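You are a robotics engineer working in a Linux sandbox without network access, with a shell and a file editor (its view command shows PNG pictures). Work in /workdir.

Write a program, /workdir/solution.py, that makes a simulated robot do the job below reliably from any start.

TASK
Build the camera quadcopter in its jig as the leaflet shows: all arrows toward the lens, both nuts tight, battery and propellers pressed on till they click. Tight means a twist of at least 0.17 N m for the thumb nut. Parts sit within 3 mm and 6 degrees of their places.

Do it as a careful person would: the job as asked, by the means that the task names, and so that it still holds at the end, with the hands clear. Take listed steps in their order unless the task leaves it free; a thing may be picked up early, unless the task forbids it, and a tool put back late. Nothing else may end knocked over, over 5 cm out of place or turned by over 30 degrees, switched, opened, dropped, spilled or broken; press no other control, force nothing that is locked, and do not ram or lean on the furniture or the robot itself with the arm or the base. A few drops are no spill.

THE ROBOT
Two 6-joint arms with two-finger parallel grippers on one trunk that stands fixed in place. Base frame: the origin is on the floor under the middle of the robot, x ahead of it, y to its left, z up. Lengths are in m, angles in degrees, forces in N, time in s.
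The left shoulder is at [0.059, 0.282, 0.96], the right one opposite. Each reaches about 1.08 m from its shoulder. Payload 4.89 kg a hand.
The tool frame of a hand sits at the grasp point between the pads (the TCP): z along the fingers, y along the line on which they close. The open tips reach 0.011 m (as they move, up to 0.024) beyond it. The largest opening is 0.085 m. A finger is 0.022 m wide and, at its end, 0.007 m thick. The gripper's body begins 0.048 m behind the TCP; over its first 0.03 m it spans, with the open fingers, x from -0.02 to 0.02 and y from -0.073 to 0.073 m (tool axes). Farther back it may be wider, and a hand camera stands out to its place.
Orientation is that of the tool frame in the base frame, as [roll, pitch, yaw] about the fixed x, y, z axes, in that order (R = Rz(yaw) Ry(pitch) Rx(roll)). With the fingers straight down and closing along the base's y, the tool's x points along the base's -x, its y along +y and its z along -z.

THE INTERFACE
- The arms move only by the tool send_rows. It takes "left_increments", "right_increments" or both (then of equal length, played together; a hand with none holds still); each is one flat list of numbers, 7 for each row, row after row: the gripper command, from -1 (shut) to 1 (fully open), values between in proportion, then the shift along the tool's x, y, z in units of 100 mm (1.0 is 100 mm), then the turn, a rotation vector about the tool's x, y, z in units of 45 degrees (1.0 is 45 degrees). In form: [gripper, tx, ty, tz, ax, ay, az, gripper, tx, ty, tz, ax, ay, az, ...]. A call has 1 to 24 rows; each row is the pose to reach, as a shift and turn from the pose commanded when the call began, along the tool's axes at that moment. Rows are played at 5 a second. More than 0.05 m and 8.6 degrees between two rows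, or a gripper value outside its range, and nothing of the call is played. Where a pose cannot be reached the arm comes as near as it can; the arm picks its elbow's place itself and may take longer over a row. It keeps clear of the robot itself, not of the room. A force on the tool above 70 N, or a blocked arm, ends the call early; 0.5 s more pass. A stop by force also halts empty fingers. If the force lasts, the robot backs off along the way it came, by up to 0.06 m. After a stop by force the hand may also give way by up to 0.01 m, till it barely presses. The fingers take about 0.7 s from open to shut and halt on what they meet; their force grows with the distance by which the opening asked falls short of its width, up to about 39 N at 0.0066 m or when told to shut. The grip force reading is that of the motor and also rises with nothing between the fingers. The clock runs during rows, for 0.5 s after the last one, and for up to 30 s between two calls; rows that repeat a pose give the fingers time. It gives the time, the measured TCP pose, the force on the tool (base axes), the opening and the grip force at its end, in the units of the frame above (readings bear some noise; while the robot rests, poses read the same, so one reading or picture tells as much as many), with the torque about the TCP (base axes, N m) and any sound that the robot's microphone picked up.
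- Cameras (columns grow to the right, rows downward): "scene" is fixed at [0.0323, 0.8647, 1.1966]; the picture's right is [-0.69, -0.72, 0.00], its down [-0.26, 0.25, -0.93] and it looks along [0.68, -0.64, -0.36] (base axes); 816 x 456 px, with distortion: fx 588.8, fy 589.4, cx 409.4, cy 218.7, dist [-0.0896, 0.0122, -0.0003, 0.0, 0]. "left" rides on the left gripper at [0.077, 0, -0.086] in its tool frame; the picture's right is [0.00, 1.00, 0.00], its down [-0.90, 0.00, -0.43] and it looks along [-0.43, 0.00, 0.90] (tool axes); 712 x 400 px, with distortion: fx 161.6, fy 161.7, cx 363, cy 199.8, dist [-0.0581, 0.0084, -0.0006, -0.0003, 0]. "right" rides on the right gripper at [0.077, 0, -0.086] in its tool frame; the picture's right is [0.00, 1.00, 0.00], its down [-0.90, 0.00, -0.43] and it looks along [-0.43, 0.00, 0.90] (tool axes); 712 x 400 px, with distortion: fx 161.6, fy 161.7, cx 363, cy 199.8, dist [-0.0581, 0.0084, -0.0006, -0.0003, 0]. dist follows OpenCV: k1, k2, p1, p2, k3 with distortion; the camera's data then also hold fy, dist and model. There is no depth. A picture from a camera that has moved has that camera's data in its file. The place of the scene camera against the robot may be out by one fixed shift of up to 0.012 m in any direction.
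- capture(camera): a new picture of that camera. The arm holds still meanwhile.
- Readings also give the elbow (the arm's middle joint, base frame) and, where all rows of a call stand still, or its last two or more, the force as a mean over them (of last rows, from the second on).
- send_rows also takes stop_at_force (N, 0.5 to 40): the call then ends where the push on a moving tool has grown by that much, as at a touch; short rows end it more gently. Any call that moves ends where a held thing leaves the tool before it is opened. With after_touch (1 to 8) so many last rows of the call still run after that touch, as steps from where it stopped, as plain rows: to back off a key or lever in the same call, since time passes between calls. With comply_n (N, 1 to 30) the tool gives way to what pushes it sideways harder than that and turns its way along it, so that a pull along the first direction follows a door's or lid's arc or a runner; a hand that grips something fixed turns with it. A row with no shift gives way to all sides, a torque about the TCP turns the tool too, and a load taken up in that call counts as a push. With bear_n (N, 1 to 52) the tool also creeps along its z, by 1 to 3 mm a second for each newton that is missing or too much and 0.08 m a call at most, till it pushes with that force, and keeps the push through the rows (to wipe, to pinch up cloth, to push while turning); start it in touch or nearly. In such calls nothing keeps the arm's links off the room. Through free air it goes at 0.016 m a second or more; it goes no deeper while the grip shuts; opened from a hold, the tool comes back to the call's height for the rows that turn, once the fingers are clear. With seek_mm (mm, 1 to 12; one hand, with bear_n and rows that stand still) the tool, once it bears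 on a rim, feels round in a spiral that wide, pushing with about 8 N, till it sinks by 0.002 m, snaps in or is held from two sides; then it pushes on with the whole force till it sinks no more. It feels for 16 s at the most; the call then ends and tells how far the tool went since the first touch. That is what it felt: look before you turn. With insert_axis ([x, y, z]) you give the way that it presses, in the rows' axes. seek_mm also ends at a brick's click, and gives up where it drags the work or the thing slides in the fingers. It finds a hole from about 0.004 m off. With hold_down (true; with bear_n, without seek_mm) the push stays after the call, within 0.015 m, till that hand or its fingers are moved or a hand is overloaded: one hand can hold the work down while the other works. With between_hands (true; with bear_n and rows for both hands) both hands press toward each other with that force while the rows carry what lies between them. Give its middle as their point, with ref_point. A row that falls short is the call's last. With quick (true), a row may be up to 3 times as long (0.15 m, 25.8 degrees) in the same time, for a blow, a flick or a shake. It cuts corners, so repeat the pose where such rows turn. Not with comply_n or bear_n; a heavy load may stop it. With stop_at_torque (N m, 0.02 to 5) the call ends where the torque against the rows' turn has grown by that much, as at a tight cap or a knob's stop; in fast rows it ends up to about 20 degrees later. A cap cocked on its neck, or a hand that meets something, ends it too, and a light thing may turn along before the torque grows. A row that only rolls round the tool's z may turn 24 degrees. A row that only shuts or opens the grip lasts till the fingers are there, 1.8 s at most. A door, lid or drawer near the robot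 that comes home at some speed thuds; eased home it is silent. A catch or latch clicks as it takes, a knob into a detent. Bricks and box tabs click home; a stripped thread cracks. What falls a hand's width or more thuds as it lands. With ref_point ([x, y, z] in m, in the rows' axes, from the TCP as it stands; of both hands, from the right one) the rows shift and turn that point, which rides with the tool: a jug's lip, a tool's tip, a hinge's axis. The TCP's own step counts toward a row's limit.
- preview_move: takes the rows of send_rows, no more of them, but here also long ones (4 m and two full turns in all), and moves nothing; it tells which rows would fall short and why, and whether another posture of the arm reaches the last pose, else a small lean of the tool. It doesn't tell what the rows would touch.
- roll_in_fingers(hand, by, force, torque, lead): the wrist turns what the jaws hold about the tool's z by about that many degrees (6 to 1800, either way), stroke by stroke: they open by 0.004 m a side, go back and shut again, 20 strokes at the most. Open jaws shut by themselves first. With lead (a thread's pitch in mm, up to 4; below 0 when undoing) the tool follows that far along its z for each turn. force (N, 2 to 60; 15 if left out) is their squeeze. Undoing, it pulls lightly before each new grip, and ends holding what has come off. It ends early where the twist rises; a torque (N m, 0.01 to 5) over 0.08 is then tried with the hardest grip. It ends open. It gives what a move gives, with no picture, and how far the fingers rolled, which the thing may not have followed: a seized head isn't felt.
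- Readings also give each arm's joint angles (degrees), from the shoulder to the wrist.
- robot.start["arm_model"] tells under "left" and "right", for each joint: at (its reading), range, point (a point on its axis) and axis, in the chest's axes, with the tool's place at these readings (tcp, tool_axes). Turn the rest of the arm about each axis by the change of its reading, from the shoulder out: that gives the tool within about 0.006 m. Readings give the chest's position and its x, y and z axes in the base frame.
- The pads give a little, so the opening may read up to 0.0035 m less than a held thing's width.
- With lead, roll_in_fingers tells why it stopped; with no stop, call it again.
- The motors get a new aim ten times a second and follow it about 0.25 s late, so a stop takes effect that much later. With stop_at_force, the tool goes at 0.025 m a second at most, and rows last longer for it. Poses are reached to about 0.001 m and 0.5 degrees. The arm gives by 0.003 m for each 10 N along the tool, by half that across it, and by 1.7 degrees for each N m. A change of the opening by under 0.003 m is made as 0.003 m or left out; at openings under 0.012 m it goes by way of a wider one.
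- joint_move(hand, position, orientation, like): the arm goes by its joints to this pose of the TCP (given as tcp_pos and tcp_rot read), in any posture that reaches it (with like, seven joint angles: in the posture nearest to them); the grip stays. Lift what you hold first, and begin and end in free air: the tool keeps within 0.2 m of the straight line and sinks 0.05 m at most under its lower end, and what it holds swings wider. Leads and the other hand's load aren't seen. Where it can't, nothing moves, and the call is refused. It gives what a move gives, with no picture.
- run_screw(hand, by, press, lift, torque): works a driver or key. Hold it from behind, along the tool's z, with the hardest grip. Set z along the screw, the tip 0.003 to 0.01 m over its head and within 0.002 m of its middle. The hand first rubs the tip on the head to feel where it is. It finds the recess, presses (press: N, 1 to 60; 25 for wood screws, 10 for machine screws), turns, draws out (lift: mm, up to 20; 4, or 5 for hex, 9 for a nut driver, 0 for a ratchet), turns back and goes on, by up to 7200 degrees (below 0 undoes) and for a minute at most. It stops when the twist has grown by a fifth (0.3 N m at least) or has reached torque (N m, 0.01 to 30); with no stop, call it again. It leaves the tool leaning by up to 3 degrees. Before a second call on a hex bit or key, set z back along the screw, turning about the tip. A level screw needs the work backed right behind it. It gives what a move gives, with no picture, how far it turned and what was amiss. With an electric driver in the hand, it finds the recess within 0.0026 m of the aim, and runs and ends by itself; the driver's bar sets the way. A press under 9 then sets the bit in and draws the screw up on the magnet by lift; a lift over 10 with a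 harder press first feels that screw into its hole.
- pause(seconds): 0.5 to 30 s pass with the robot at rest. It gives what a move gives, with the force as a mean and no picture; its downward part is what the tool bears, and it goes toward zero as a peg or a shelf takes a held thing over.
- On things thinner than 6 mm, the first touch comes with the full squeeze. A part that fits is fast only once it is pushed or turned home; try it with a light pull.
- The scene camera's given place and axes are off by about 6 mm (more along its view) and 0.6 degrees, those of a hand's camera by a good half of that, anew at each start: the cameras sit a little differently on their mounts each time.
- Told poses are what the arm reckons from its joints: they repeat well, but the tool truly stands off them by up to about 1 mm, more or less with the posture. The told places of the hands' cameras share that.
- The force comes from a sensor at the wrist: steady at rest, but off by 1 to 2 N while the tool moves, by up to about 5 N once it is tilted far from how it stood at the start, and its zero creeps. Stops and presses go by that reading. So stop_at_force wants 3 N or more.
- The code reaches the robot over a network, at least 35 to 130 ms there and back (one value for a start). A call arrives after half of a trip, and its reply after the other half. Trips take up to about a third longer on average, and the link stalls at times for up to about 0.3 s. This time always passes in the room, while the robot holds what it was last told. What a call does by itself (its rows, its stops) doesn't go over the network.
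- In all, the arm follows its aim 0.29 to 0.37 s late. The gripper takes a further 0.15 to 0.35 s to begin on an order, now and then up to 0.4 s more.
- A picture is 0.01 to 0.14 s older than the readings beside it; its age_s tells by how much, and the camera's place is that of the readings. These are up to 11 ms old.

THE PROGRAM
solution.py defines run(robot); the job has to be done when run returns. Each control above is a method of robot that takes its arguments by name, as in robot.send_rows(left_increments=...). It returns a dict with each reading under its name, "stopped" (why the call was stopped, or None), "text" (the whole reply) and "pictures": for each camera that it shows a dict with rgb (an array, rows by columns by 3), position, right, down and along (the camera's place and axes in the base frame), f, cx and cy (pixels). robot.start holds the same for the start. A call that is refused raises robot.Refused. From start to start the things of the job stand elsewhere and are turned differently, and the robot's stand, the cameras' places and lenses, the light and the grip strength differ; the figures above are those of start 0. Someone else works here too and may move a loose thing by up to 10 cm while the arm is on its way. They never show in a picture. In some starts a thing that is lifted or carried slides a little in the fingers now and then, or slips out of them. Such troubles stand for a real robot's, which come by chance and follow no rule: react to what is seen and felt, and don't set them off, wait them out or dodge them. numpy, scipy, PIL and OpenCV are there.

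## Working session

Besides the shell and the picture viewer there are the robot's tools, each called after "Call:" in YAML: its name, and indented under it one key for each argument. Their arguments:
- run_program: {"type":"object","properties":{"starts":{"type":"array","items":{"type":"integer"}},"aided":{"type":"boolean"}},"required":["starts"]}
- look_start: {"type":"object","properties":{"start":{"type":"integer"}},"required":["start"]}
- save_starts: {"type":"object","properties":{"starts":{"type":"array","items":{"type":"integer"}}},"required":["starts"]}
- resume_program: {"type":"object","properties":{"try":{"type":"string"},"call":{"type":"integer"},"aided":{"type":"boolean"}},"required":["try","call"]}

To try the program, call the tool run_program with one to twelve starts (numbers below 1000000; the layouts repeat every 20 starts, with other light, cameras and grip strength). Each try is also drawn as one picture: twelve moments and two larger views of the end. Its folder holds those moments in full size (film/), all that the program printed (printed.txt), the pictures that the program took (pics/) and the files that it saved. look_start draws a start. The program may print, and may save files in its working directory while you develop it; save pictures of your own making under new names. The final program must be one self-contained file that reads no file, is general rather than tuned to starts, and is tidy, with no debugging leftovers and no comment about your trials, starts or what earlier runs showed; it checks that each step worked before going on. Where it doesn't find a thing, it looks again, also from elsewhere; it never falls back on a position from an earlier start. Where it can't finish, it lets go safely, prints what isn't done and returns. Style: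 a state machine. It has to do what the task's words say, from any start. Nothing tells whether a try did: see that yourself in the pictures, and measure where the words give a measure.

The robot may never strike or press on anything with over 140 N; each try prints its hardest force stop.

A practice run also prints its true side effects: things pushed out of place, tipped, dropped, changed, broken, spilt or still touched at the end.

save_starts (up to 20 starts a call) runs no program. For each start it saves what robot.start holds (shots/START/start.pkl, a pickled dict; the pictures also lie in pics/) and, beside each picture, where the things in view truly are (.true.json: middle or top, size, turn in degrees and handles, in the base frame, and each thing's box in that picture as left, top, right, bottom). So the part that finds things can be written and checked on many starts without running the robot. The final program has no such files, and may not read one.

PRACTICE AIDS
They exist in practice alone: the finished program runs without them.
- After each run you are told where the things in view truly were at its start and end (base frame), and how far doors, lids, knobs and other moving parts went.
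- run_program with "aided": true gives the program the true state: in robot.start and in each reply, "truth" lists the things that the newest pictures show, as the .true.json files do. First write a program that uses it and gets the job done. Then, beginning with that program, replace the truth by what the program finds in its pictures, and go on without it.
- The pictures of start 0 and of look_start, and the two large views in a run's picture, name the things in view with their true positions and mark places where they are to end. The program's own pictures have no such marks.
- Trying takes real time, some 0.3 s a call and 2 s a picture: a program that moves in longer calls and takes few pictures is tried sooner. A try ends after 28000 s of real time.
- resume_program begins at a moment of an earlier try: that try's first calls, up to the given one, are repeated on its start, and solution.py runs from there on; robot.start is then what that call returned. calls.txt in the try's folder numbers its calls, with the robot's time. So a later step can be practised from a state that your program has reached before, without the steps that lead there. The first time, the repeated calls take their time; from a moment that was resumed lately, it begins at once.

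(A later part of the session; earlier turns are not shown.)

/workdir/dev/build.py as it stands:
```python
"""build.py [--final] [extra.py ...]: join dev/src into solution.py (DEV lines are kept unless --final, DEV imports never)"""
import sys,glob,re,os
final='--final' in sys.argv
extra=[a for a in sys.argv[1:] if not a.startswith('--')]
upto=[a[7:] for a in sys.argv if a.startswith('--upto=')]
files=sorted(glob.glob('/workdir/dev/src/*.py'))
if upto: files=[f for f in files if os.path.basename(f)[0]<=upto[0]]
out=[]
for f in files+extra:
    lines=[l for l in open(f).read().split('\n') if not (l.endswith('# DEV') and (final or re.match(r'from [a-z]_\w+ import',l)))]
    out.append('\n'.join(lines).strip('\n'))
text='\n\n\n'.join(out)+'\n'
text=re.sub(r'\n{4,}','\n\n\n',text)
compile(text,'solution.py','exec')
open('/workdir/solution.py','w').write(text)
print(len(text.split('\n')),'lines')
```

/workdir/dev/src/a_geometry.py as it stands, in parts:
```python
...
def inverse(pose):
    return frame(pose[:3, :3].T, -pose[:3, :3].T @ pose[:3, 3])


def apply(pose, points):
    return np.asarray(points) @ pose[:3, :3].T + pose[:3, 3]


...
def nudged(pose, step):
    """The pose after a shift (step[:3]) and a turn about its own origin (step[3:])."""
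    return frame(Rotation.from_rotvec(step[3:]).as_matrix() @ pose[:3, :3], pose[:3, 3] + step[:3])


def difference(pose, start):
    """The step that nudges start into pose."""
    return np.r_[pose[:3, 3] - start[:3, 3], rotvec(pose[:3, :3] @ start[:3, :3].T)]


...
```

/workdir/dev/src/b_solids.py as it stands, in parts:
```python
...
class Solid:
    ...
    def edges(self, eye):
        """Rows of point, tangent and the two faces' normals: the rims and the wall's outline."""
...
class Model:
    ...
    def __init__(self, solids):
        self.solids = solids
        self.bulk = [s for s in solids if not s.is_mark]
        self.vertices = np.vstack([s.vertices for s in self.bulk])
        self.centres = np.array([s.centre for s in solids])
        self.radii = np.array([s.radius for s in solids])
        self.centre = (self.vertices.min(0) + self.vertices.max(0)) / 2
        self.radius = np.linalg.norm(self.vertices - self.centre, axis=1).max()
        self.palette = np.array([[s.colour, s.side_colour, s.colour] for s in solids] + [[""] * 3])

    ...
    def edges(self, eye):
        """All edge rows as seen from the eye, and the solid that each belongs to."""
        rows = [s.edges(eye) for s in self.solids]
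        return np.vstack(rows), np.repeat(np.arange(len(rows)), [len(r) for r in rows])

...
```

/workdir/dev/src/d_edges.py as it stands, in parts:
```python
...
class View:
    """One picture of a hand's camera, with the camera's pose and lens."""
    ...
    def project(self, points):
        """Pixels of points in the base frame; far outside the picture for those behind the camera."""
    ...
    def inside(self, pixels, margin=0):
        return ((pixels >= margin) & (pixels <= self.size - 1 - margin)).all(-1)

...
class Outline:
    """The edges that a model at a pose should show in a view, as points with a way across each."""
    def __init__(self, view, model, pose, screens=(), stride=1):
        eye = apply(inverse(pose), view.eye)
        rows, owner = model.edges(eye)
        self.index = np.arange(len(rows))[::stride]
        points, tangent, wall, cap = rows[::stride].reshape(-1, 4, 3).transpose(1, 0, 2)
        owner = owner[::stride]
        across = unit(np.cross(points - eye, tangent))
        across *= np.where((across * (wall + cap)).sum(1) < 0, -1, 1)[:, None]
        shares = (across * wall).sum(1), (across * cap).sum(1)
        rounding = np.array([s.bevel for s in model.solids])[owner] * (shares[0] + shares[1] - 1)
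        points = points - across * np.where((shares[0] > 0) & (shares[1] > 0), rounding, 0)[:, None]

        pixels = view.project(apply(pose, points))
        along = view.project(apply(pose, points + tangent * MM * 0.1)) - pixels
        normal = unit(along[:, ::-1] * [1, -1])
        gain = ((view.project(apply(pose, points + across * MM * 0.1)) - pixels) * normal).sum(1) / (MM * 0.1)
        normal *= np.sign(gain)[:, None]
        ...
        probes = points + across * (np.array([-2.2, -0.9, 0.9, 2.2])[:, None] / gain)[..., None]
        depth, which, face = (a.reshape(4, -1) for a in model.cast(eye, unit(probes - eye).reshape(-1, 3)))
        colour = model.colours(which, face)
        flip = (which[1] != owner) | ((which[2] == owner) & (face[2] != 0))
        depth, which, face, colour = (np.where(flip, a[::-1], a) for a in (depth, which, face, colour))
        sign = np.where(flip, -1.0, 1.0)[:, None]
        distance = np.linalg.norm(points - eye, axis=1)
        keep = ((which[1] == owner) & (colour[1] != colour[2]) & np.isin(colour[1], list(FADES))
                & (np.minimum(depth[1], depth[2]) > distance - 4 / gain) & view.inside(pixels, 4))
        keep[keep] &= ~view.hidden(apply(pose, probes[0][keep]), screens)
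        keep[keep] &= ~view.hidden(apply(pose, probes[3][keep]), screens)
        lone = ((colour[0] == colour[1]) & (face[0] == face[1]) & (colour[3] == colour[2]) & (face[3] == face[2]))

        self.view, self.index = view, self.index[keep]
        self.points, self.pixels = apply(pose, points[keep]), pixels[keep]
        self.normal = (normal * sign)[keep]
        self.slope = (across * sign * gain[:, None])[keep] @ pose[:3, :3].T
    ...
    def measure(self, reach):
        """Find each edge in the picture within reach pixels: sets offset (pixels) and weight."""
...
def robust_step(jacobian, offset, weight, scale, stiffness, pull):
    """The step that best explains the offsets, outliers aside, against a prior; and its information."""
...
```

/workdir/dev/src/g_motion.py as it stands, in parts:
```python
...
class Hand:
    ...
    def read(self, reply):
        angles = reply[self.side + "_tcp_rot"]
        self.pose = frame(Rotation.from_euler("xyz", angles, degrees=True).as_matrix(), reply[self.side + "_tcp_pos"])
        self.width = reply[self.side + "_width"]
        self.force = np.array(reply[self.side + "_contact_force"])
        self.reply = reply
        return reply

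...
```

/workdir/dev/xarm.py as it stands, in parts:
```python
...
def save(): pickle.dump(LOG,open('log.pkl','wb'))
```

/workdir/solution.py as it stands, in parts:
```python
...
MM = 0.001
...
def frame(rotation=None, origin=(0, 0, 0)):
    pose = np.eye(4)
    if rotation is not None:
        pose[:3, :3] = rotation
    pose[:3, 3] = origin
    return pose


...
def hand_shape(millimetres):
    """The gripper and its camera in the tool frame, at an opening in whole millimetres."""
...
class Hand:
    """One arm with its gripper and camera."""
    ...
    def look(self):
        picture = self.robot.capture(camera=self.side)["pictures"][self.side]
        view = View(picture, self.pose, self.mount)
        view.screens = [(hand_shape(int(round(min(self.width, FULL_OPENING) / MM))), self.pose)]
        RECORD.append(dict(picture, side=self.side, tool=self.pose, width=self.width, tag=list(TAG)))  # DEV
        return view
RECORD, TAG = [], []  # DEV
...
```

Call:
run_program:
  starts: [20,21,22,23,24,25,26,27,28,29,30,31]

```text
start 20: the program ran to its end; ended at 3 s after 4 calls; force stops 0; side effects: none; picture: runs/005_start20/film.png
truly, at the start (base frame, m): motor arm middle [0.564, 0.206, 0.762], turned -89.0 degrees; motor arm middle [0.672, 0.632, 0.762], turned -78.0 degrees; motor arm middle [0.699, 0.506, 0.762], turned 14.0 degrees; motor arm middle [1.008, 0.491, 0.762], turned -77.0 degrees; clamp plate middle [0.726, -0.008, 0.757], turned -165.0 degrees; speed controller middle [0.817, -0.247, 0.744], turned -168.0 degrees; flight controller middle [0.724, -0.244, 0.744], turned -64.0 degrees; flight camera middle [0.638, 0.113, 0.751], turned 145.0 degrees; spacer sleeve middle [0.7, -0.238, 0.762], turned -23.0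 degrees; spacer sleeve middle [0.94, -0.287, 0.753], turned -16.0 degrees; top deck middle [0.843, -0.102, 0.758], turned -78.0 degrees; green propeller middle [0.697, 0.338, 0.746], turned 8.0 degrees; orange propeller middle [0.625, 0.228, 0.746], turned -104.0 degrees; green propeller middle [0.799, 0.241, 0.752], turned -143.0 degrees; orange propeller middle [0.639, 0.378, 0.746], turned 2.0 degrees; thumb nut middle [0.614, 0.017, 0.747], turned -61.0 degrees
truly, at the end (base frame, m): motor arm middle [0.564, 0.206, 0.762], turned -89.0 degrees; motor arm middle [0.672, 0.632, 0.762], turned -78.0 degrees; motor arm middle [0.699, 0.506, 0.762], turned 14.0 degrees; motor arm middle [1.008, 0.491, 0.762], turned -77.0 degrees; clamp plate middle [0.726, -0.008, 0.757], turned -165.0 degrees; speed controller middle [0.817, -0.247, 0.744], turned -168.0 degrees; flight controller middle [0.724, -0.244, 0.744], turned -64.0 degrees; flight camera middle [0.638, 0.113, 0.751], turned 145.0 degrees; spacer sleeve middle [0.7, -0.238, 0.762], turned -23.0 degrees; spacer sleeve middle [0.94, -0.287, 0.753], turned -16.0 degrees; top deck middle [0.843, -0.102, 0.758], turned -78.0 degrees; green propeller middle [0.697, 0.338, 0.746], turned 8.0 degrees; orange propeller middle [0.625, 0.228, 0.746], turned -104.0 degrees; green propeller middle [0.799, 0.241, 0.752], turned -143.0 degrees; orange propeller middle [0.639, 0.378, 0.746], turned 2.0 degrees; thumb nut middle [0.614, 0.017, 0.747], turned -61.0 degrees
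t 1798164447.0898235 1798164450.3592877 True 2

start 21: the program ran to its end; ended at 2 s after 4 calls; force stops 0; side effects: none; picture: runs/005_start21/film.png
truly, at the start (base frame, m): motor arm middle [0.562, 0.028, 0.762], turned -100.0 degrees; motor arm middle [0.67, 0.208, 0.762], turned -54.0 degrees; motor arm middle [0.637, 0.346, 0.762], turned 47.0 degrees; motor arm middle [0.577, 0.472, 0.762], turned -130.0 degrees; clamp plate middle [0.857, -0.008, 0.756], turned -167.0 degrees; speed controller middle [0.739, -0.457, 0.744], turned -56.0 degrees; flight controller middle [0.69, -0.354, 0.744], turned 11.0 degrees; flight camera middle [0.618, -0.393, 0.751], turned 33.0 degrees; spacer sleeve middle [0.872, -0.329, 0.753], turned 40.0 degrees; spacer sleeve middle [0.969, -0.195, 0.753], turned -80.0 degrees; top deck middle [0.776, -0.212, 0.758], turned -90.0 degrees; green propeller middle [0.734, 0.332, 0.746], turned -103.0 degrees; orange propeller middle [0.859, 0.169, 0.746], turned -166.0 degrees; green propeller middle [0.91, 0.377, 0.746], turned -177.0 degrees; orange propeller middle [0.874, 0.443, 0.746], turned 142.0 degrees; thumb nut middle [0.553, -0.123, 0.747], turned 106.0 degrees
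truly, at the end (base frame, m): motor arm middle [0.562, 0.028, 0.762], turned -100.0 degrees; motor arm middle [0.67, 0.208, 0.762], turned -54.0 degrees; motor arm middle [0.637, 0.346, 0.762], turned 47.0 degrees; motor arm middle [0.577, 0.472, 0.762], turned -130.0 degrees; clamp plate middle [0.857, -0.008, 0.756], turned -167.0 degrees; speed controller middle [0.739, -0.457, 0.744], turned -56.0 degrees; flight controller middle [0.69, -0.354, 0.744], turned 11.0 degrees; flight camera middle [0.618, -0.393, 0.751], turned 33.0 degrees; spacer sleeve middle [0.872, -0.329, 0.753], turned 40.0 degrees; spacer sleeve middle [0.969, -0.195, 0.753], turned -80.0 degrees; top deck middle [0.776, -0.212, 0.758], turned -90.0 degrees; green propeller middle [0.734, 0.332, 0.746], turned -103.0 degrees; orange propeller middle [0.859, 0.169, 0.746], turned -166.0 degrees; green propeller middle [0.91, 0.377, 0.746], turned -177.0 degrees; orange propeller middle [0.874, 0.443, 0.746], turned 142.0 degrees; thumb nut middle [0.553, -0.123, 0.747], turned 106.0 degrees
t 1798164413.7360656 1798164417.0083466 True 2

start 22: the program ran to its end; ended at 3 s after 4 calls; force stops 0; side effects: none; picture: runs/005_start22/film.png
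truly, at the start (base frame, m): motor arm middle [0.569, 0.168, 0.762], turned 26.0 degrees; motor arm middle [0.608, 0.393, 0.762], turned -177.0 degrees; motor arm middle [0.5, 0.241, 0.762], turned -1.0 degrees; motor arm middle [0.471, 0.366, 0.762], turned -68.0 degrees; clamp plate middle [0.647, -0.445, 0.752], turned 135.0 degrees; speed controller middle [0.796, -0.32, 0.744], turned 67.0 degrees; flight controller middle [0.864, -0.381, 0.744], turned 71.0 degrees; flight camera middle [0.51, -0.082, 0.751], turned 7.0 degrees; spacer sleeve middle [0.781, -0.406, 0.753], turned -137.0 degrees; spacer sleeve middle [0.495, -0.226, 0.753], turned 71.0 degrees; top deck middle [0.668, -0.324, 0.758], turned -87.0 degrees; green propeller middle [0.62, 0.054, 0.752], turned 40.0 degrees; orange propeller middle [0.761, 0.254, 0.754], turned 37.0 degrees; green propeller middle [0.769, -0.005, 0.746], turned -111.0 degrees; orange propeller middle [0.692, -0.168, 0.746], turned 6.0 degrees; thumb nut middle [0.44, 0.016, 0.747], turned -97.0 degrees
truly, at the end (base frame, m): motor arm middle [0.569, 0.168, 0.762], turned 26.0 degrees; motor arm middle [0.608, 0.393, 0.762], turned -177.0 degrees; motor arm middle [0.5, 0.241, 0.762], turned -1.0 degrees; motor arm middle [0.471, 0.366, 0.762], turned -68.0 degrees; clamp plate middle [0.647, -0.445, 0.752], turned 135.0 degrees; speed controller middle [0.796, -0.32, 0.744], turned 67.0 degrees; flight controller middle [0.864, -0.381, 0.744], turned 71.0 degrees; flight camera middle [0.51, -0.082, 0.751], turned 7.0 degrees; spacer sleeve middle [0.781, -0.406, 0.753], turned -137.0 degrees; spacer sleeve middle [0.495, -0.226, 0.753], turned 71.0 degrees; top deck middle [0.668, -0.324, 0.758], turned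 -87.0 degrees; green propeller middle [0.62, 0.054, 0.752], turned 40.0 degrees; orange propeller middle [0.761, 0.254, 0.754], turned 37.0 degrees; green propeller middle [0.769, -0.005, 0.746], turned -111.0 degrees; orange propeller middle [0.692, -0.168, 0.746], turned 6.0 degrees; thumb nut middle [0.499, -0.515, 0.747], turned -161.0 degrees
t 1798164444.0802948 1798164447.0965667 True 2

start 23: the program ran to its end; ended at 3 s after 4 calls; force stops 0; side effects: none; picture: runs/005_start23/film.png
truly, at the start (base frame, m): motor arm middle [0.477, 0.213, 0.762], turned -159.0 degrees; motor arm middle [0.552, 0.305, 0.762], turned 18.0 degrees; motor arm middle [0.523, 0.376, 0.762], turned -6.0 degrees; motor arm middle [0.506, 0.526, 0.762], turned 64.0 degrees; clamp plate middle [0.462, 0.09, 0.757], turned 7.0 degrees; speed controller middle [0.726, -0.267, 0.744], turned 163.0 degrees; flight controller middle [0.466, 0.008, 0.744], turned -143.0 degrees; flight camera middle [0.588, -0.202, 0.751], turned 148.0 degrees; spacer sleeve middle [0.804, 0.068, 0.753], turned 165.0 degrees; spacer sleeve middle [0.416, -0.079, 0.753], turned -32.0 degrees; top deck middle [0.688, -0.133, 0.758], turned -85.0 degrees; green propeller middle [0.743, 0.485, 0.746], turned 119.0 degrees; orange propeller middle [0.59, 0.481, 0.746], turned -73.0 degrees; green propeller middle [0.685, 0.227, 0.746], turned 13.0 degrees; orange propeller middle [0.785, 0.249, 0.746], turned -87.0 degrees; thumb nut middle [0.64, -0.303, 0.747], turned 149.0 degrees
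truly, at the end (base frame, m): motor arm middle [0.477, 0.213, 0.762], turned -159.0 degrees; motor arm middle [0.552, 0.305, 0.762], turned 18.0 degrees; motor arm middle [0.523, 0.376, 0.762], turned -6.0 degrees; motor arm middle [0.506, 0.526, 0.762], turned 64.0 degrees; clamp plate middle [0.462, 0.09, 0.757], turned 7.0 degrees; speed controller middle [0.726, -0.267, 0.744], turned 163.0 degrees; flight controller middle [0.466, 0.008, 0.744], turned -143.0 degrees; flight camera middle [0.588, -0.202, 0.751], turned 148.0 degrees; spacer sleeve middle [0.804, 0.068, 0.753], turned 165.0 degrees; spacer sleeve middle [0.416, -0.079, 0.753], turned -32.0 degrees; top deck middle [0.688, -0.133, 0.758], turned -85.0 degrees; green propeller middle [0.743, 0.485, 0.746], turned 119.0 degrees; orange propeller middle [0.59, 0.481, 0.746], turned -73.0 degrees; green propeller middle [0.685, 0.227, 0.746], turned 13.0 degrees; orange propeller middle [0.785, 0.249, 0.746], turned -87.0 degrees; thumb nut middle [0.64, -0.303, 0.747], turned 149.0 degrees
t 1798164417.0091503 1798164420.225326 True 2

start 24: the program ran to its end; ended at 3 s after 4 calls; force stops 0; side effects: none; picture: runs/005_start24/film.png
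truly, at the start (base frame, m): motor arm middle [0.63, 0.109, 0.762], turned 89.0 degrees; motor arm middle [0.698, 0.296, 0.762], turned -117.0 degrees; motor arm middle [0.623, 0.403, 0.762], turned 1.0 degrees; motor arm middle [0.643, 0.513, 0.762], turned 133.0 degrees; clamp plate middle [0.757, -0.026, 0.763], turned -49.0 degrees; speed controller middle [0.939, -0.288, 0.744], turned -100.0 degrees; flight controller middle [0.864, -0.239, 0.744], turned 95.0 degrees; flight camera middle [0.916, 0.076, 0.751], turned -4.0 degrees; spacer sleeve middle [0.71, -0.251, 0.753], turned -7.0 degrees; spacer sleeve middle [0.607, -0.281, 0.753], turned -85.0 degrees; top deck middle [0.822, -0.145, 0.758], turned -86.0 degrees; green propeller middle [0.851, 0.508, 0.746], turned 18.0 degrees; orange propeller middle [0.652, 0.198, 0.747], turned 10.0 degrees; green propeller middle [0.912, 0.385, 0.746], turned 73.0 degrees; orange propeller middle [0.865, 0.222, 0.746], turned 12.0 degrees; thumb nut middle [0.671, -0.268, 0.747], turned -113.0 degrees
truly, at the end (base frame, m): motor arm middle [0.63, 0.109, 0.762], turned 89.0 degrees; motor arm middle [0.698, 0.296, 0.762], turned -117.0 degrees; motor arm middle [0.623, 0.403, 0.762], turned 1.0 degrees; motor arm middle [0.643, 0.513, 0.762], turned 133.0 degrees; clamp plate middle [0.757, -0.026, 0.763], turned -49.0 degrees; speed controller middle [0.939, -0.288, 0.744], turned -100.0 degrees; flight controller middle [0.864, -0.239, 0.744], turned 95.0 degrees; flight camera middle [0.916, 0.076, 0.751], turned -4.0 degrees; spacer sleeve middle [0.71, -0.251, 0.753], turned -7.0 degrees; spacer sleeve middle [0.607, -0.281, 0.753], turned -85.0 degrees; top deck middle [0.822, -0.145, 0.758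], turned -86.0 degrees; green propeller middle [0.851, 0.508, 0.746], turned 18.0 degrees; orange propeller middle [0.652, 0.198, 0.747], turned 10.0 degrees; green propeller middle [0.912, 0.385, 0.746], turned 73.0 degrees; orange propeller middle [0.865, 0.222, 0.746], turned 12.0 degrees; thumb nut middle [0.671, -0.268, 0.747], turned -113.0 degrees
t 1798164443.3671076 1798164446.6089203 True 2

start 25: the program ran to its end; ended at 3 s after 4 calls; force stops 0; side effects: none; picture: runs/005_start25/film.png
truly, at the start (base frame, m): motor arm middle [0.66, 0.301, 0.762], turned 5.0 degrees; motor arm middle [0.62, 0.401, 0.762], turned -169.0 degrees; motor arm middle [0.708, 0.224, 0.762], turned -3.0 degrees; motor arm middle [0.639, 0.569, 0.762], turned -41.0 degrees; clamp plate middle [0.861, -0.064, 0.765], turned -43.0 degrees; speed controller middle [0.642, 0.014, 0.744], turned 31.0 degrees; flight controller middle [0.788, -0.251, 0.744], turned -140.0 degrees; flight camera middle [0.708, -0.065, 0.751], turned -51.0 degrees; spacer sleeve middle [0.769, -0.31, 0.753], turned -49.0 degrees; spacer sleeve middle [0.704, -0.021, 0.753], turned 162.0 degrees; top deck middle [0.827, -0.171, 0.758], turned -92.0 degrees; green propeller middle [0.943, 0.443, 0.746], turned 8.0 degrees; orange propeller middle [0.769, 0.542, 0.746], turned 35.0 degrees; green propeller middle [0.793, 0.324, 0.754], turned -161.0 degrees; orange propeller middle [0.713, 0.41, 0.746], turned 88.0 degrees; thumb nut middle [0.668, -0.4, 0.747], turned 49.0 degrees
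truly, at the end (base frame, m): motor arm middle [0.66, 0.301, 0.762], turned 5.0 degrees; motor arm middle [0.62, 0.401, 0.762], turned -169.0 degrees; motor arm middle [0.708, 0.224, 0.762], turned -3.0 degrees; motor arm middle [0.639, 0.569, 0.762], turned -41.0 degrees; clamp plate middle [0.861, -0.064, 0.765], turned -43.0 degrees; speed controller middle [0.642, 0.014, 0.744], turned 31.0 degrees; flight controller middle [0.788, -0.251, 0.744], turned -140.0 degrees; flight camera middle [0.708, -0.065, 0.751], turned -51.0 degrees; spacer sleeve middle [0.769, -0.31, 0.753], turned -49.0 degrees; spacer sleeve middle [0.704, -0.021, 0.753], turned 162.0 degrees; top deck middle [0.827, -0.171, 0.758], turned -92.0 degrees; green propeller middle [0.943, 0.443, 0.746], turned 8.0 degrees; orange propeller middle [0.769, 0.542, 0.746], turned 35.0 degrees; green propeller middle [0.793, 0.324, 0.754], turned -161.0 degrees; orange propeller middle [0.713, 0.41, 0.746], turned 88.0 degrees; thumb nut middle [0.668, -0.4, 0.747], turned 49.0 degrees
t 1798164383.9878905 1798164389.0817218 True 2

start 26: the program ran to its end; ended at 3 s after 4 calls; force stops 0; side effects: none; picture: runs/005_start26/film.png
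truly, at the start (base frame, m): motor arm middle [0.857, 0.037, 0.762], turned 82.0 degrees; motor arm middle [0.67, 0.248, 0.762], turned -13.0 degrees; motor arm middle [0.648, 0.114, 0.762], turned -169.0 degrees; motor arm middle [0.799, 0.451, 0.762], turned 163.0 degrees; clamp plate middle [0.759, -0.344, 0.752], turned -90.0 degrees; speed controller middle [0.653, -0.471, 0.744], turned 136.0 degrees; flight controller middle [0.54, -0.147, 0.744], turned -64.0 degrees; flight camera middle [0.607, -0.032, 0.751], turned 41.0 degrees; spacer sleeve middle [0.504, -0.36, 0.753], turned -78.0 degrees; spacer sleeve middle [0.763, -0.177, 0.757], turned -117.0 degrees; top deck middle [0.76, -0.259, 0.758], turned -84.0 degrees; green propeller middle [0.684, 0.407, 0.746], turned -97.0 degrees; orange propeller middle [0.57, 0.44, 0.746], turned -13.0 degrees; green propeller middle [0.905, 0.287, 0.746], turned -144.0 degrees; orange propeller middle [0.716, 0.186, 0.748], turned 167.0 degrees; thumb nut middle [0.67, -0.495, 0.751], turned 13.0 degrees
truly, at the end (base frame, m): motor arm middle [0.857, 0.037, 0.762], turned 82.0 degrees; motor arm middle [0.67, 0.248, 0.762], turned -13.0 degrees; motor arm middle [0.648, 0.114, 0.762], turned -169.0 degrees; motor arm middle [0.799, 0.451, 0.762], turned 163.0 degrees; clamp plate middle [0.759, -0.344, 0.752], turned -90.0 degrees; speed controller middle [0.653, -0.471, 0.744], turned 136.0 degrees; flight controller middle [0.54, -0.147, 0.744], turned -64.0 degrees; flight camera middle [0.607, -0.032, 0.751], turned 41.0 degrees; spacer sleeve middle [0.504, -0.36, 0.753], turned -78.0 degrees; spacer sleeve middle [0.763, -0.177, 0.757], turned -117.0 degrees; top deck middle [0.76, -0.259,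 0.758], turned -84.0 degrees; green propeller middle [0.684, 0.407, 0.746], turned -97.0 degrees; orange propeller middle [0.57, 0.44, 0.746], turned -13.0 degrees; green propeller middle [0.905, 0.287, 0.746], turned -144.0 degrees; orange propeller middle [0.716, 0.186, 0.748], turned 167.0 degrees; thumb nut middle [0.67, -0.495, 0.751], turned 13.0 degrees
t 1798164420.6352587 1798164423.919393 True 2

start 27: the program ran to its end; ended at 3 s after 4 calls; force stops 0; side effects: none; picture: runs/005_start27/film.png
truly, at the start (base frame, m): motor arm middle [0.708, 0.069, 0.762], turned -81.0 degrees; motor arm middle [0.739, 0.236, 0.762], turned 4.0 degrees; motor arm middle [0.744, 0.345, 0.762], turned -12.0 degrees; motor arm middle [0.7, 0.457, 0.762], turned -170.0 degrees; clamp plate middle [0.853, -0.405, 0.758], turned -125.0 degrees; speed controller middle [0.794, -0.396, 0.744], turned 90.0 degrees; flight controller middle [0.984, -0.36, 0.744], turned -72.0 degrees; flight camera middle [0.695, -0.141, 0.751], turned 8.0 degrees; spacer sleeve middle [0.644, -0.263, 0.761], turned 86.0 degrees; spacer sleeve middle [0.804, -0.068, 0.759], turned -117.0 degrees; top deck middle [0.851, -0.25, 0.758], turned -103.0 degrees; green propeller middle [1.002, 0.378, 0.746], turned 48.0 degrees; orange propeller middle [0.774, 0.162, 0.746], turned 4.0 degrees; green propeller middle [0.843, 0.165, 0.747], turned -92.0 degrees; orange propeller middle [0.956, 0.12, 0.746], turned 69.0 degrees; thumb nut middle [0.665, -0.029, 0.747], turned -15.0 degrees
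truly, at the end (base frame, m): motor arm middle [0.708, 0.069, 0.762], turned -81.0 degrees; motor arm middle [0.739, 0.236, 0.762], turned 4.0 degrees; motor arm middle [0.744, 0.345, 0.762], turned -12.0 degrees; motor arm middle [0.7, 0.457, 0.762], turned -170.0 degrees; clamp plate middle [0.853, -0.405, 0.758], turned -125.0 degrees; speed controller middle [0.794, -0.396, 0.744], turned 90.0 degrees; flight controller middle [0.984, -0.36, 0.744], turned -72.0 degrees; flight camera middle [0.695, -0.141, 0.751], turned 8.0 degrees; spacer sleeve middle [0.644, -0.263, 0.761], turned 86.0 degrees; spacer sleeve middle [0.804, -0.068, 0.759], turned -117.0 degrees; top deck middle [0.851, -0.25, 0.758], turned -103.0 degrees; green propeller middle [1.002, 0.378, 0.746], turned 48.0 degrees; orange propeller middle [0.774, 0.162, 0.746], turned 4.0 degrees; green propeller middle [0.843, 0.165, 0.747], turned -92.0 degrees; orange propeller middle [0.956, 0.12, 0.746], turned 69.0 degrees; thumb nut middle [0.665, -0.029, 0.747], turned -15.0 degrees
t 1798164446.9546938 1798164450.1747825 True 2

start 28: the program ran to its end; ended at 3 s after 4 calls; force stops 0; side effects: none; picture: runs/005_start28/film.png
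truly, at the start (base frame, m): motor arm middle [0.648, 0.296, 0.762], turned -76.0 degrees; motor arm middle [0.545, 0.284, 0.762], turned 4.0 degrees; motor arm middle [0.583, 0.426, 0.762], turned 88.0 degrees; motor arm middle [0.507, 0.128, 0.762], turned 112.0 degrees; clamp plate middle [0.479, -0.088, 0.752], turned -176.0 degrees; speed controller middle [0.811, 0.09, 0.744], turned 64.0 degrees; flight controller middle [0.814, -0.282, 0.744], turned 107.0 degrees; flight camera middle [0.865, -0.066, 0.751], turned 166.0 degrees; spacer sleeve middle [0.474, 0.043, 0.753], turned 117.0 degrees; spacer sleeve middle [0.648, -0.22, 0.753], turned 57.0 degrees; top deck middle [0.714, -0.149, 0.758], turned -92.0 degrees; green propeller middle [0.82, 0.464, 0.754], turned -20.0 degrees; orange propeller middle [0.822, 0.23, 0.746], turned 172.0 degrees; green propeller middle [0.817, 0.303, 0.753], turned 173.0 degrees; orange propeller middle [0.81, 0.562, 0.746], turned 45.0 degrees; thumb nut middle [0.647, -0.286, 0.747], turned -100.0 degrees
truly, at the end (base frame, m): motor arm middle [0.648, 0.296, 0.762], turned -76.0 degrees; motor arm middle [0.545, 0.284, 0.762], turned 4.0 degrees; motor arm middle [0.583, 0.426, 0.762], turned 88.0 degrees; motor arm middle [0.507, 0.128, 0.762], turned 112.0 degrees; clamp plate middle [0.479, -0.088, 0.752], turned -176.0 degrees; speed controller middle [0.811, 0.09, 0.744], turned 64.0 degrees; flight controller middle [0.814, -0.282, 0.744], turned 107.0 degrees; flight camera middle [0.865, -0.066, 0.751], turned 166.0 degrees; spacer sleeve middle [0.474, 0.043, 0.753], turned 117.0 degrees; spacer sleeve middle [0.648, -0.22, 0.753], turned 57.0 degrees; top deck middle [0.714, -0.149, 0.758],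 turned -92.0 degrees; green propeller middle [0.82, 0.464, 0.754], turned -20.0 degrees; orange propeller middle [0.822, 0.23, 0.746], turned 172.0 degrees; green propeller middle [0.817, 0.303, 0.753], turned 173.0 degrees; orange propeller middle [0.81, 0.562, 0.746], turned 45.0 degrees; thumb nut middle [0.647, -0.286, 0.747], turned -100.0 degrees
t 1798164384.137214 1798164389.3062198 True 2

start 29: the program ran to its end; ended at 3 s after 4 calls; force stops 0; side effects: none; picture: runs/005_start29/film.png
truly, at the start (base frame, m): motor arm middle [0.466, 0.006, 0.762], turned 95.0 degrees; motor arm middle [0.567, 0.218, 0.762], turned -175.0 degrees; motor arm middle [0.685, 0.39, 0.762], turned 21.0 degrees; motor arm middle [0.553, 0.319, 0.762], turned -4.0 degrees; clamp plate middle [0.711, -0.429, 0.752], turned -30.0 degrees; speed controller middle [0.855, -0.323, 0.744], turned -84.0 degrees; flight controller middle [0.498, -0.206, 0.744], turned -85.0 degrees; flight camera middle [0.612, 0.14, 0.751], turned -155.0 degrees; spacer sleeve middle [0.69, -0.212, 0.757], turned 31.0 degrees; spacer sleeve middle [0.768, -0.133, 0.753], turned -94.0 degrees; top deck middle [0.676, -0.312, 0.758], turned -90.0 degrees; green propeller middle [0.816, 0.271, 0.746], turned 69.0 degrees; orange propeller middle [0.592, 0.026, 0.752], turned 31.0 degrees; green propeller middle [0.743, 0.03, 0.748], turned -121.0 degrees; orange propeller middle [0.467, 0.27, 0.746], turned 179.0 degrees; thumb nut middle [0.552, -0.292, 0.751], turned -27.0 degrees
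truly, at the end (base frame, m): motor arm middle [0.466, 0.006, 0.762], turned 95.0 degrees; motor arm middle [0.567, 0.218, 0.762], turned -175.0 degrees; motor arm middle [0.685, 0.39, 0.762], turned 21.0 degrees; motor arm middle [0.553, 0.319, 0.762], turned -4.0 degrees; clamp plate middle [0.711, -0.429, 0.752], turned -30.0 degrees; speed controller middle [0.855, -0.323, 0.744], turned -84.0 degrees; flight controller middle [0.498, -0.206, 0.744], turned -85.0 degrees; flight camera middle [0.612, 0.14, 0.751], turned -155.0 degrees; spacer sleeve middle [0.69, -0.212, 0.757], turned 31.0 degrees; spacer sleeve middle [0.768, -0.133, 0.753], turned -94.0 degrees; top deck middle [0.676, -0.312, 0.758], turned -90.0 degrees; green propeller middle [0.816, 0.271, 0.746], turned 69.0 degrees; orange propeller middle [0.592, 0.026, 0.752], turned 31.0 degrees; green propeller middle [0.743, 0.03, 0.748], turned -121.0 degrees; orange propeller middle [0.467, 0.27, 0.746], turned 179.0 degrees; thumb nut middle [0.552, -0.292, 0.751], turned -27.0 degrees
t 1798164414.7159977 1798164418.1286087 True 2

start 30: the program ran to its end; ended at 4 s after 4 calls; force stops 0; side effects: none; picture: runs/005_start30/film.png
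truly, at the start (base frame, m): motor arm middle [0.521, 0.035, 0.762], turned 12.0 degrees; motor arm middle [0.547, 0.287, 0.762], turned 28.0 degrees; motor arm middle [0.529, 0.412, 0.762], turned 7.0 degrees; motor arm middle [0.65, 0.486, 0.762], turned 75.0 degrees; clamp plate middle [0.737, -0.273, 0.752], turned 18.0 degrees; speed controller middle [0.567, -0.366, 0.744], turned -32.0 degrees; flight controller middle [0.889, -0.179, 0.744], turned -69.0 degrees; flight camera middle [0.547, 0.195, 0.751], turned -169.0 degrees; spacer sleeve middle [0.561, -0.35, 0.762], turned 22.0 degrees; spacer sleeve middle [0.626, -0.053, 0.753], turned -84.0 degrees; top deck middle [0.726, -0.162, 0.758], turned -90.0 degrees; green propeller middle [0.764, 0.534, 0.746], turned 107.0 degrees; orange propeller middle [0.689, 0.209, 0.748], turned -164.0 degrees; green propeller middle [0.797, 0.349, 0.749], turned 10.0 degrees; orange propeller middle [0.727, -0.024, 0.749], turned 107.0 degrees; thumb nut middle [0.502, -0.047, 0.747], turned 142.0 degrees
truly, at the end (base frame, m): motor arm middle [0.521, 0.035, 0.762], turned 12.0 degrees; motor arm middle [0.547, 0.287, 0.762], turned 28.0 degrees; motor arm middle [0.529, 0.412, 0.762], turned 7.0 degrees; motor arm middle [0.65, 0.486, 0.762], turned 75.0 degrees; clamp plate middle [0.737, -0.273, 0.752], turned 18.0 degrees; speed controller middle [0.567, -0.366, 0.744], turned -32.0 degrees; flight controller middle [0.889, -0.179, 0.744], turned -69.0 degrees; flight camera middle [0.547, 0.195, 0.751], turned -169.0 degrees; spacer sleeve middle [0.561, -0.35, 0.762], turned 22.0 degrees; spacer sleeve middle [0.626, -0.053, 0.753], turned -84.0 degrees; top deck middle [0.726, -0.162, 0.758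], turned -90.0 degrees; green propeller middle [0.764, 0.534, 0.746], turned 107.0 degrees; orange propeller middle [0.689, 0.209, 0.748], turned -164.0 degrees; green propeller middle [0.797, 0.349, 0.749], turned 10.0 degrees; orange propeller middle [0.727, -0.024, 0.749], turned 107.0 degrees; thumb nut middle [0.502, -0.047, 0.747], turned 142.0 degrees
t 1798164384.997118 1798164389.234608 True 2

start 31: the program ran to its end; ended at 3 s after 4 calls; force stops 0; side effects: none; picture: runs/005_start31/film.png
truly, at the start (base frame, m): motor arm middle [0.675, 0.07, 0.762], turned -106.0 degrees; motor arm middle [0.686, 0.175, 0.762], turned -1.0 degrees; motor arm middle [0.664, 0.389, 0.762], turned -154.0 degrees; motor arm middle [0.952, 0.424, 0.762], turned -115.0 degrees; clamp plate middle [0.836, -0.498, 0.752], turned -98.0 degrees; speed controller middle [0.614, -0.418, 0.744], turned -82.0 degrees; flight controller middle [0.803, -0.372, 0.744], turned -2.0 degrees; flight camera middle [0.93, -0.372, 0.751], turned 62.0 degrees; spacer sleeve middle [0.718, -0.502, 0.753], turned -55.0 degrees; spacer sleeve middle [0.765, -0.158, 0.75], turned -47.0 degrees; top deck middle [0.819, -0.299, 0.758], turned -90.0 degrees; green propeller middle [0.81, 0.243, 0.754], turned -49.0 degrees; orange propeller middle [0.663, 0.289, 0.746], turned -32.0 degrees; green propeller middle [0.921, -0.052, 0.746], turned 91.0 degrees; orange propeller middle [0.8, 0.06, 0.748], turned 129.0 degrees; thumb nut middle [0.616, -0.349, 0.755], turned 118.0 degrees
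truly, at the end (base frame, m): motor arm middle [0.675, 0.07, 0.762], turned -106.0 degrees; motor arm middle [0.686, 0.175, 0.762], turned -1.0 degrees; motor arm middle [0.664, 0.389, 0.762], turned -154.0 degrees; motor arm middle [0.952, 0.424, 0.762], turned -115.0 degrees; clamp plate middle [0.836, -0.498, 0.752], turned -98.0 degrees; speed controller middle [0.614, -0.418, 0.744], turned -82.0 degrees; flight controller middle [0.803, -0.372, 0.744], turned -2.0 degrees; flight camera middle [0.93, -0.372, 0.751], turned 62.0 degrees; spacer sleeve middle [0.718, -0.502, 0.753], turned -55.0 degrees; spacer sleeve middle [0.765, -0.158, 0.75], turned -47.0 degrees; top deck middle [0.819, -0.299, 0.758], turned -90.0 degrees; green propeller middle [0.81, 0.243, 0.754], turned -49.0 degrees; orange propeller middle [0.663, 0.289, 0.746], turned -32.0 degrees; green propeller middle [0.921, -0.052, 0.746], turned 91.0 degrees; orange propeller middle [0.8, 0.06, 0.748], turned 129.0 degrees; thumb nut middle [0.616, -0.349, 0.755], turned 118.0 degrees
t 1798164383.9354055 1798164389.4623888 True 2
```

```bash
cd /workdir; ls runs; tail -qn2 runs/*/printed.txt | grep '^t '
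```

```text
002_start0
003_start0
004_start0
005_start20
005_start21
005_start22
005_start23
005_start24
005_start25
005_start26
005_start27
005_start28
005_start29
005_start30
005_start31
t 1798164447.0898235 1798164450.3592877 True 2
t 1798164413.7360656 1798164417.0083466 True 2
t 1798164444.0802948 1798164447.0965667 True 2
t 1798164417.0091503 1798164420.225326 True 2
t 1798164443.3671076 1798164446.6089203 True 2
t 1798164383.9878905 1798164389.0817218 True 2
t 1798164420.6352587 1798164423.919393 True 2
t 1798164446.9546938 1798164450.1747825 True 2
t 1798164384.137214 1798164389.3062198 True 2
t 1798164414.7159977 1798164418.1286087 True 2
t 1798164384.997118 1798164389.234608 True 2
t 1798164383.9354055 1798164389.4623888 True 2
```

```bash
cd /workdir
cat > dev/common.py <<'EOF'
import sys,pickle,glob,json,time; sys.path[:0]=['/workdir/dev','/workdir/dev/src']
from d_edges import *
from PIL import Image, ImageDraw
np.set_printoptions(precision=3,suppress=True,linewidth=200)
def load(run): return pickle.load(open(glob.glob(f'/workdir/runs/{run}*/log.pkl')[0],'rb'))
def mkview(c,mount=np.eye(4)):
    tool=c['tool'] if 'tool' in c else frame(c['tR'],c['tp'])
    v=View(c,tool,mount); v.screens=[(hand_shape(int(round(min(c['width'],.085)/MM))),tool)]; v.c=c; v.side=c['side']; return v
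def gam(a,g=.7): return Image.fromarray((255*(np.clip(a,0,255)/255)**g).astype('u1'))
def sheet(ims,path='/tmp/a.png',cols=3,cell=(600,500)):
    rows=(len(ims)+cols-1)//cols
    W=Image.new('RGB',(cols*cell[0],rows*cell[1]))
    for i,im in enumerate(ims):
        k=min(cell[0]/im.width,cell[1]/im.height)
        if k<1: im=im.resize((int(im.width*k),int(im.height*k)),Image.LANCZOS)
        W.paste(im,((i%cols)*cell[0],(i//cols)*cell[1]))
    W.save(path)
def overlay(view,outs,s=5,box=None,pad=12,gamma=0.7):
    px=np.vstack([o.pixels for o in outs])
    if box is None:
        if not len(px): return Image.new('RGB',(10,10))
        lo=np.maximum(px.min(0)-pad,0).astype(int);hi=np.minimum(px.max(0)+pad,view.size).astype(int)
    else: lo,hi=np.array(box[:2]),np.array(box[2:])
    im=gam(view.rgb[lo[1]:hi[1],lo[0]:hi[0]],gamma).resize(tuple(((hi-lo)*s).astype(int)),Image.BICUBIC)
    d=ImageDraw.Draw(im)
    for o in outs:
        for p,n,f,w in zip(o.pixels,o.normal,o.offset,o.weight):
            a=(p-lo+.5)*s;b=(p+n*f-lo+.5)*s
            if w>0.1: d.line([*a,*b],fill='red')
            d.rectangle([a[0]-.5,a[1]-.5,a[0]+.5,a[1]+.5],fill='cyan' if w>0.1 else 'magenta')
    return im
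def crop(view,point,half=.05,s=4,gamma=.7):
    p=view.project(np.array(point)[None])[0]; r=max(8,int(half*161.6/np.linalg.norm(point-view.eye)))
    im=gam(view.rgb,gamma).crop((int(p[0]-r),int(p[1]-r),int(p[0]+r),int(p[1]+r)))
    return im.resize((int(2*r*s),)*2,Image.BICUBIC)
def euler(T): return np.r_[T[:3,3]*1000,Rotation.from_matrix(T[:3,:3]).as_euler('xyz',degrees=True)].round(2)
EOF
cat > /tmp/t.py <<'EOF'
import sys; sys.path[:0]=['/workdir/dev']
from common import *
ims=[]
for s in range(20,32):
    L=load(f'005_start{s}'); c=L[s%2]
    ims.append(Image.fromarray(c['rgb'][40:280,90:630]))
sheet(ims,cols=3,cell=(540,240))
EOF
python3 /tmp/t.py
```

```text
(no output)
```

View /tmp/a.png

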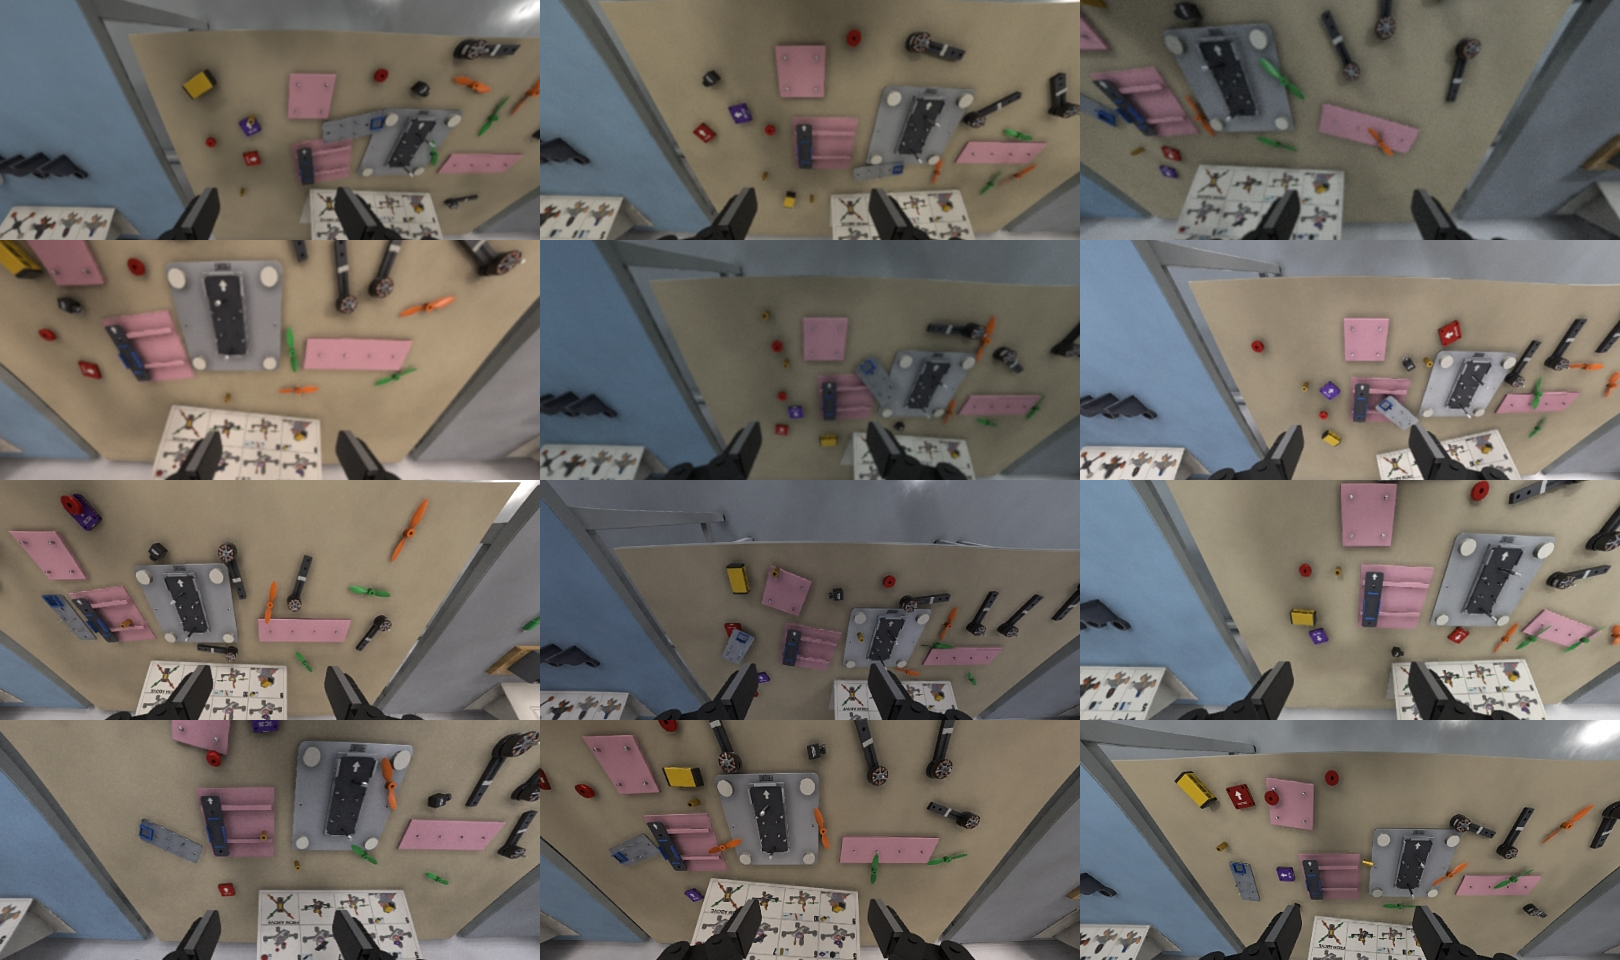

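```bash
cd /workdir; python3 - <<'EOF'
p='dev/src/d_edges.py'; s=open(p).read()
s=s.replace('''        rows, owner = model.edges(eye)
        self.index = np.arange(len(rows))[::stride]
        points, tangent, wall, cap = rows[::stride].reshape(-1, 4, 3).transpose(1, 0, 2)
        owner = owner[::stride]
''','''        rows, owner = model.edges(eye)
        facing = ((rows[:, 6:].reshape(-1, 2, 3) * (eye - rows[:, None, :3])).sum(2) > 0).sum(1)
        shown = (facing == 1) | ((facing == 2) & model.two_tone[owner]) | ~rows[:, 6:].any(1)
        self.index = np.flatnonzero(shown)[::stride]
        points, tangent, wall, cap = rows[self.index].reshape(-1, 4, 3).transpose(1, 0, 2)
        owner = owner[self.index]
''')
s=s.replace('''(np.minimum(depth[1], depth[2]) > distance - 4 / gain) & view.inside(pixels, 4))''','''((depth[2] > distance - 4 / gain) | (which[2] == owner)) & view.inside(pixels, 4))''')
s+='''

def fit(model, pose, views, reaches=(4, 2.5, 1.5), spread=(10 * MM, 10), screens=(), stride=1, prior=None):
    """The pose at which the model's edges lie on those in the views, and the outlines last measured.

    spread holds how far the pose may stray from the prior, in metres and in degrees (each one figure, or three).
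    """
    prior = pose if prior is None else prior
    stiffness = np.diag(0.1 / np.r_[np.ones(3) * spread[0], np.radians(np.ones(3) * spread[1])] ** 2)
    middle = frame(origin=model.centre)
    for reach in reaches:
        outlines = [Outline(view, model, pose, screens, stride).measure(reach) for view in views]
        about = apply(pose, model.centre)
        jacobian = np.vstack([o.jacobian(about) for o in outlines])
        offset, weight = np.concatenate([o.offset for o in outlines]), np.concatenate([o.weight for o in outlines])
        step = robust_step(jacobian, offset, weight, max(0.35, reach / 4), stiffness,
                           difference(prior @ middle, pose @ middle))[0]
        pose = nudged(pose @ middle, step) @ inverse(middle)
        for outline in outlines:
            outline.offset = outline.offset - outline.jacobian(about) @ step
    return pose, outlines


def support(outlines, within=0.7):
    """The share of the expected edges that the pictures show where they should be."""
    met = sum((np.minimum(o.weight * 2, o.trust) * np.exp(-(o.offset / within) ** 2)).sum() for o in outlines)
    return met / (sum(o.trust.sum() for o in outlines) + 5)
'''
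open(p,'w').write(s)
p='dev/src/b_solids.py'; s=open(p).read()
s=s.replace('''        self.palette =''','''        self.two_tone = np.array([s.is_mark or s.colour != s.side_colour for s in solids])
        self.palette =''')
open(p,'w').write(s)
EOF
cat > /tmp/t.py <<'EOF'
import sys; sys.path[:0]=['/workdir/dev']
from common import *
L=pickle.load(open('/workdir/runs/003_start0/log.pkl','rb'))
ims=[]
for k,P,h in ((10,(.78,.15,.76),.1),(12,(.78,.15,.76),.1),(26,(.697,.338,.746),.055),(31,(.639,.378,.746),.055),(68,(.63,-.315,.75),.05),(52,(.843,-.102,.753),.1)):
    v=mkview(L[k]); ims.append(crop(v,np.array(P),h,5,.6))
sheet(ims,cols=3,cell=(600,600))
EOF
python3 /tmp/t.py
```

```text
(no output)
```

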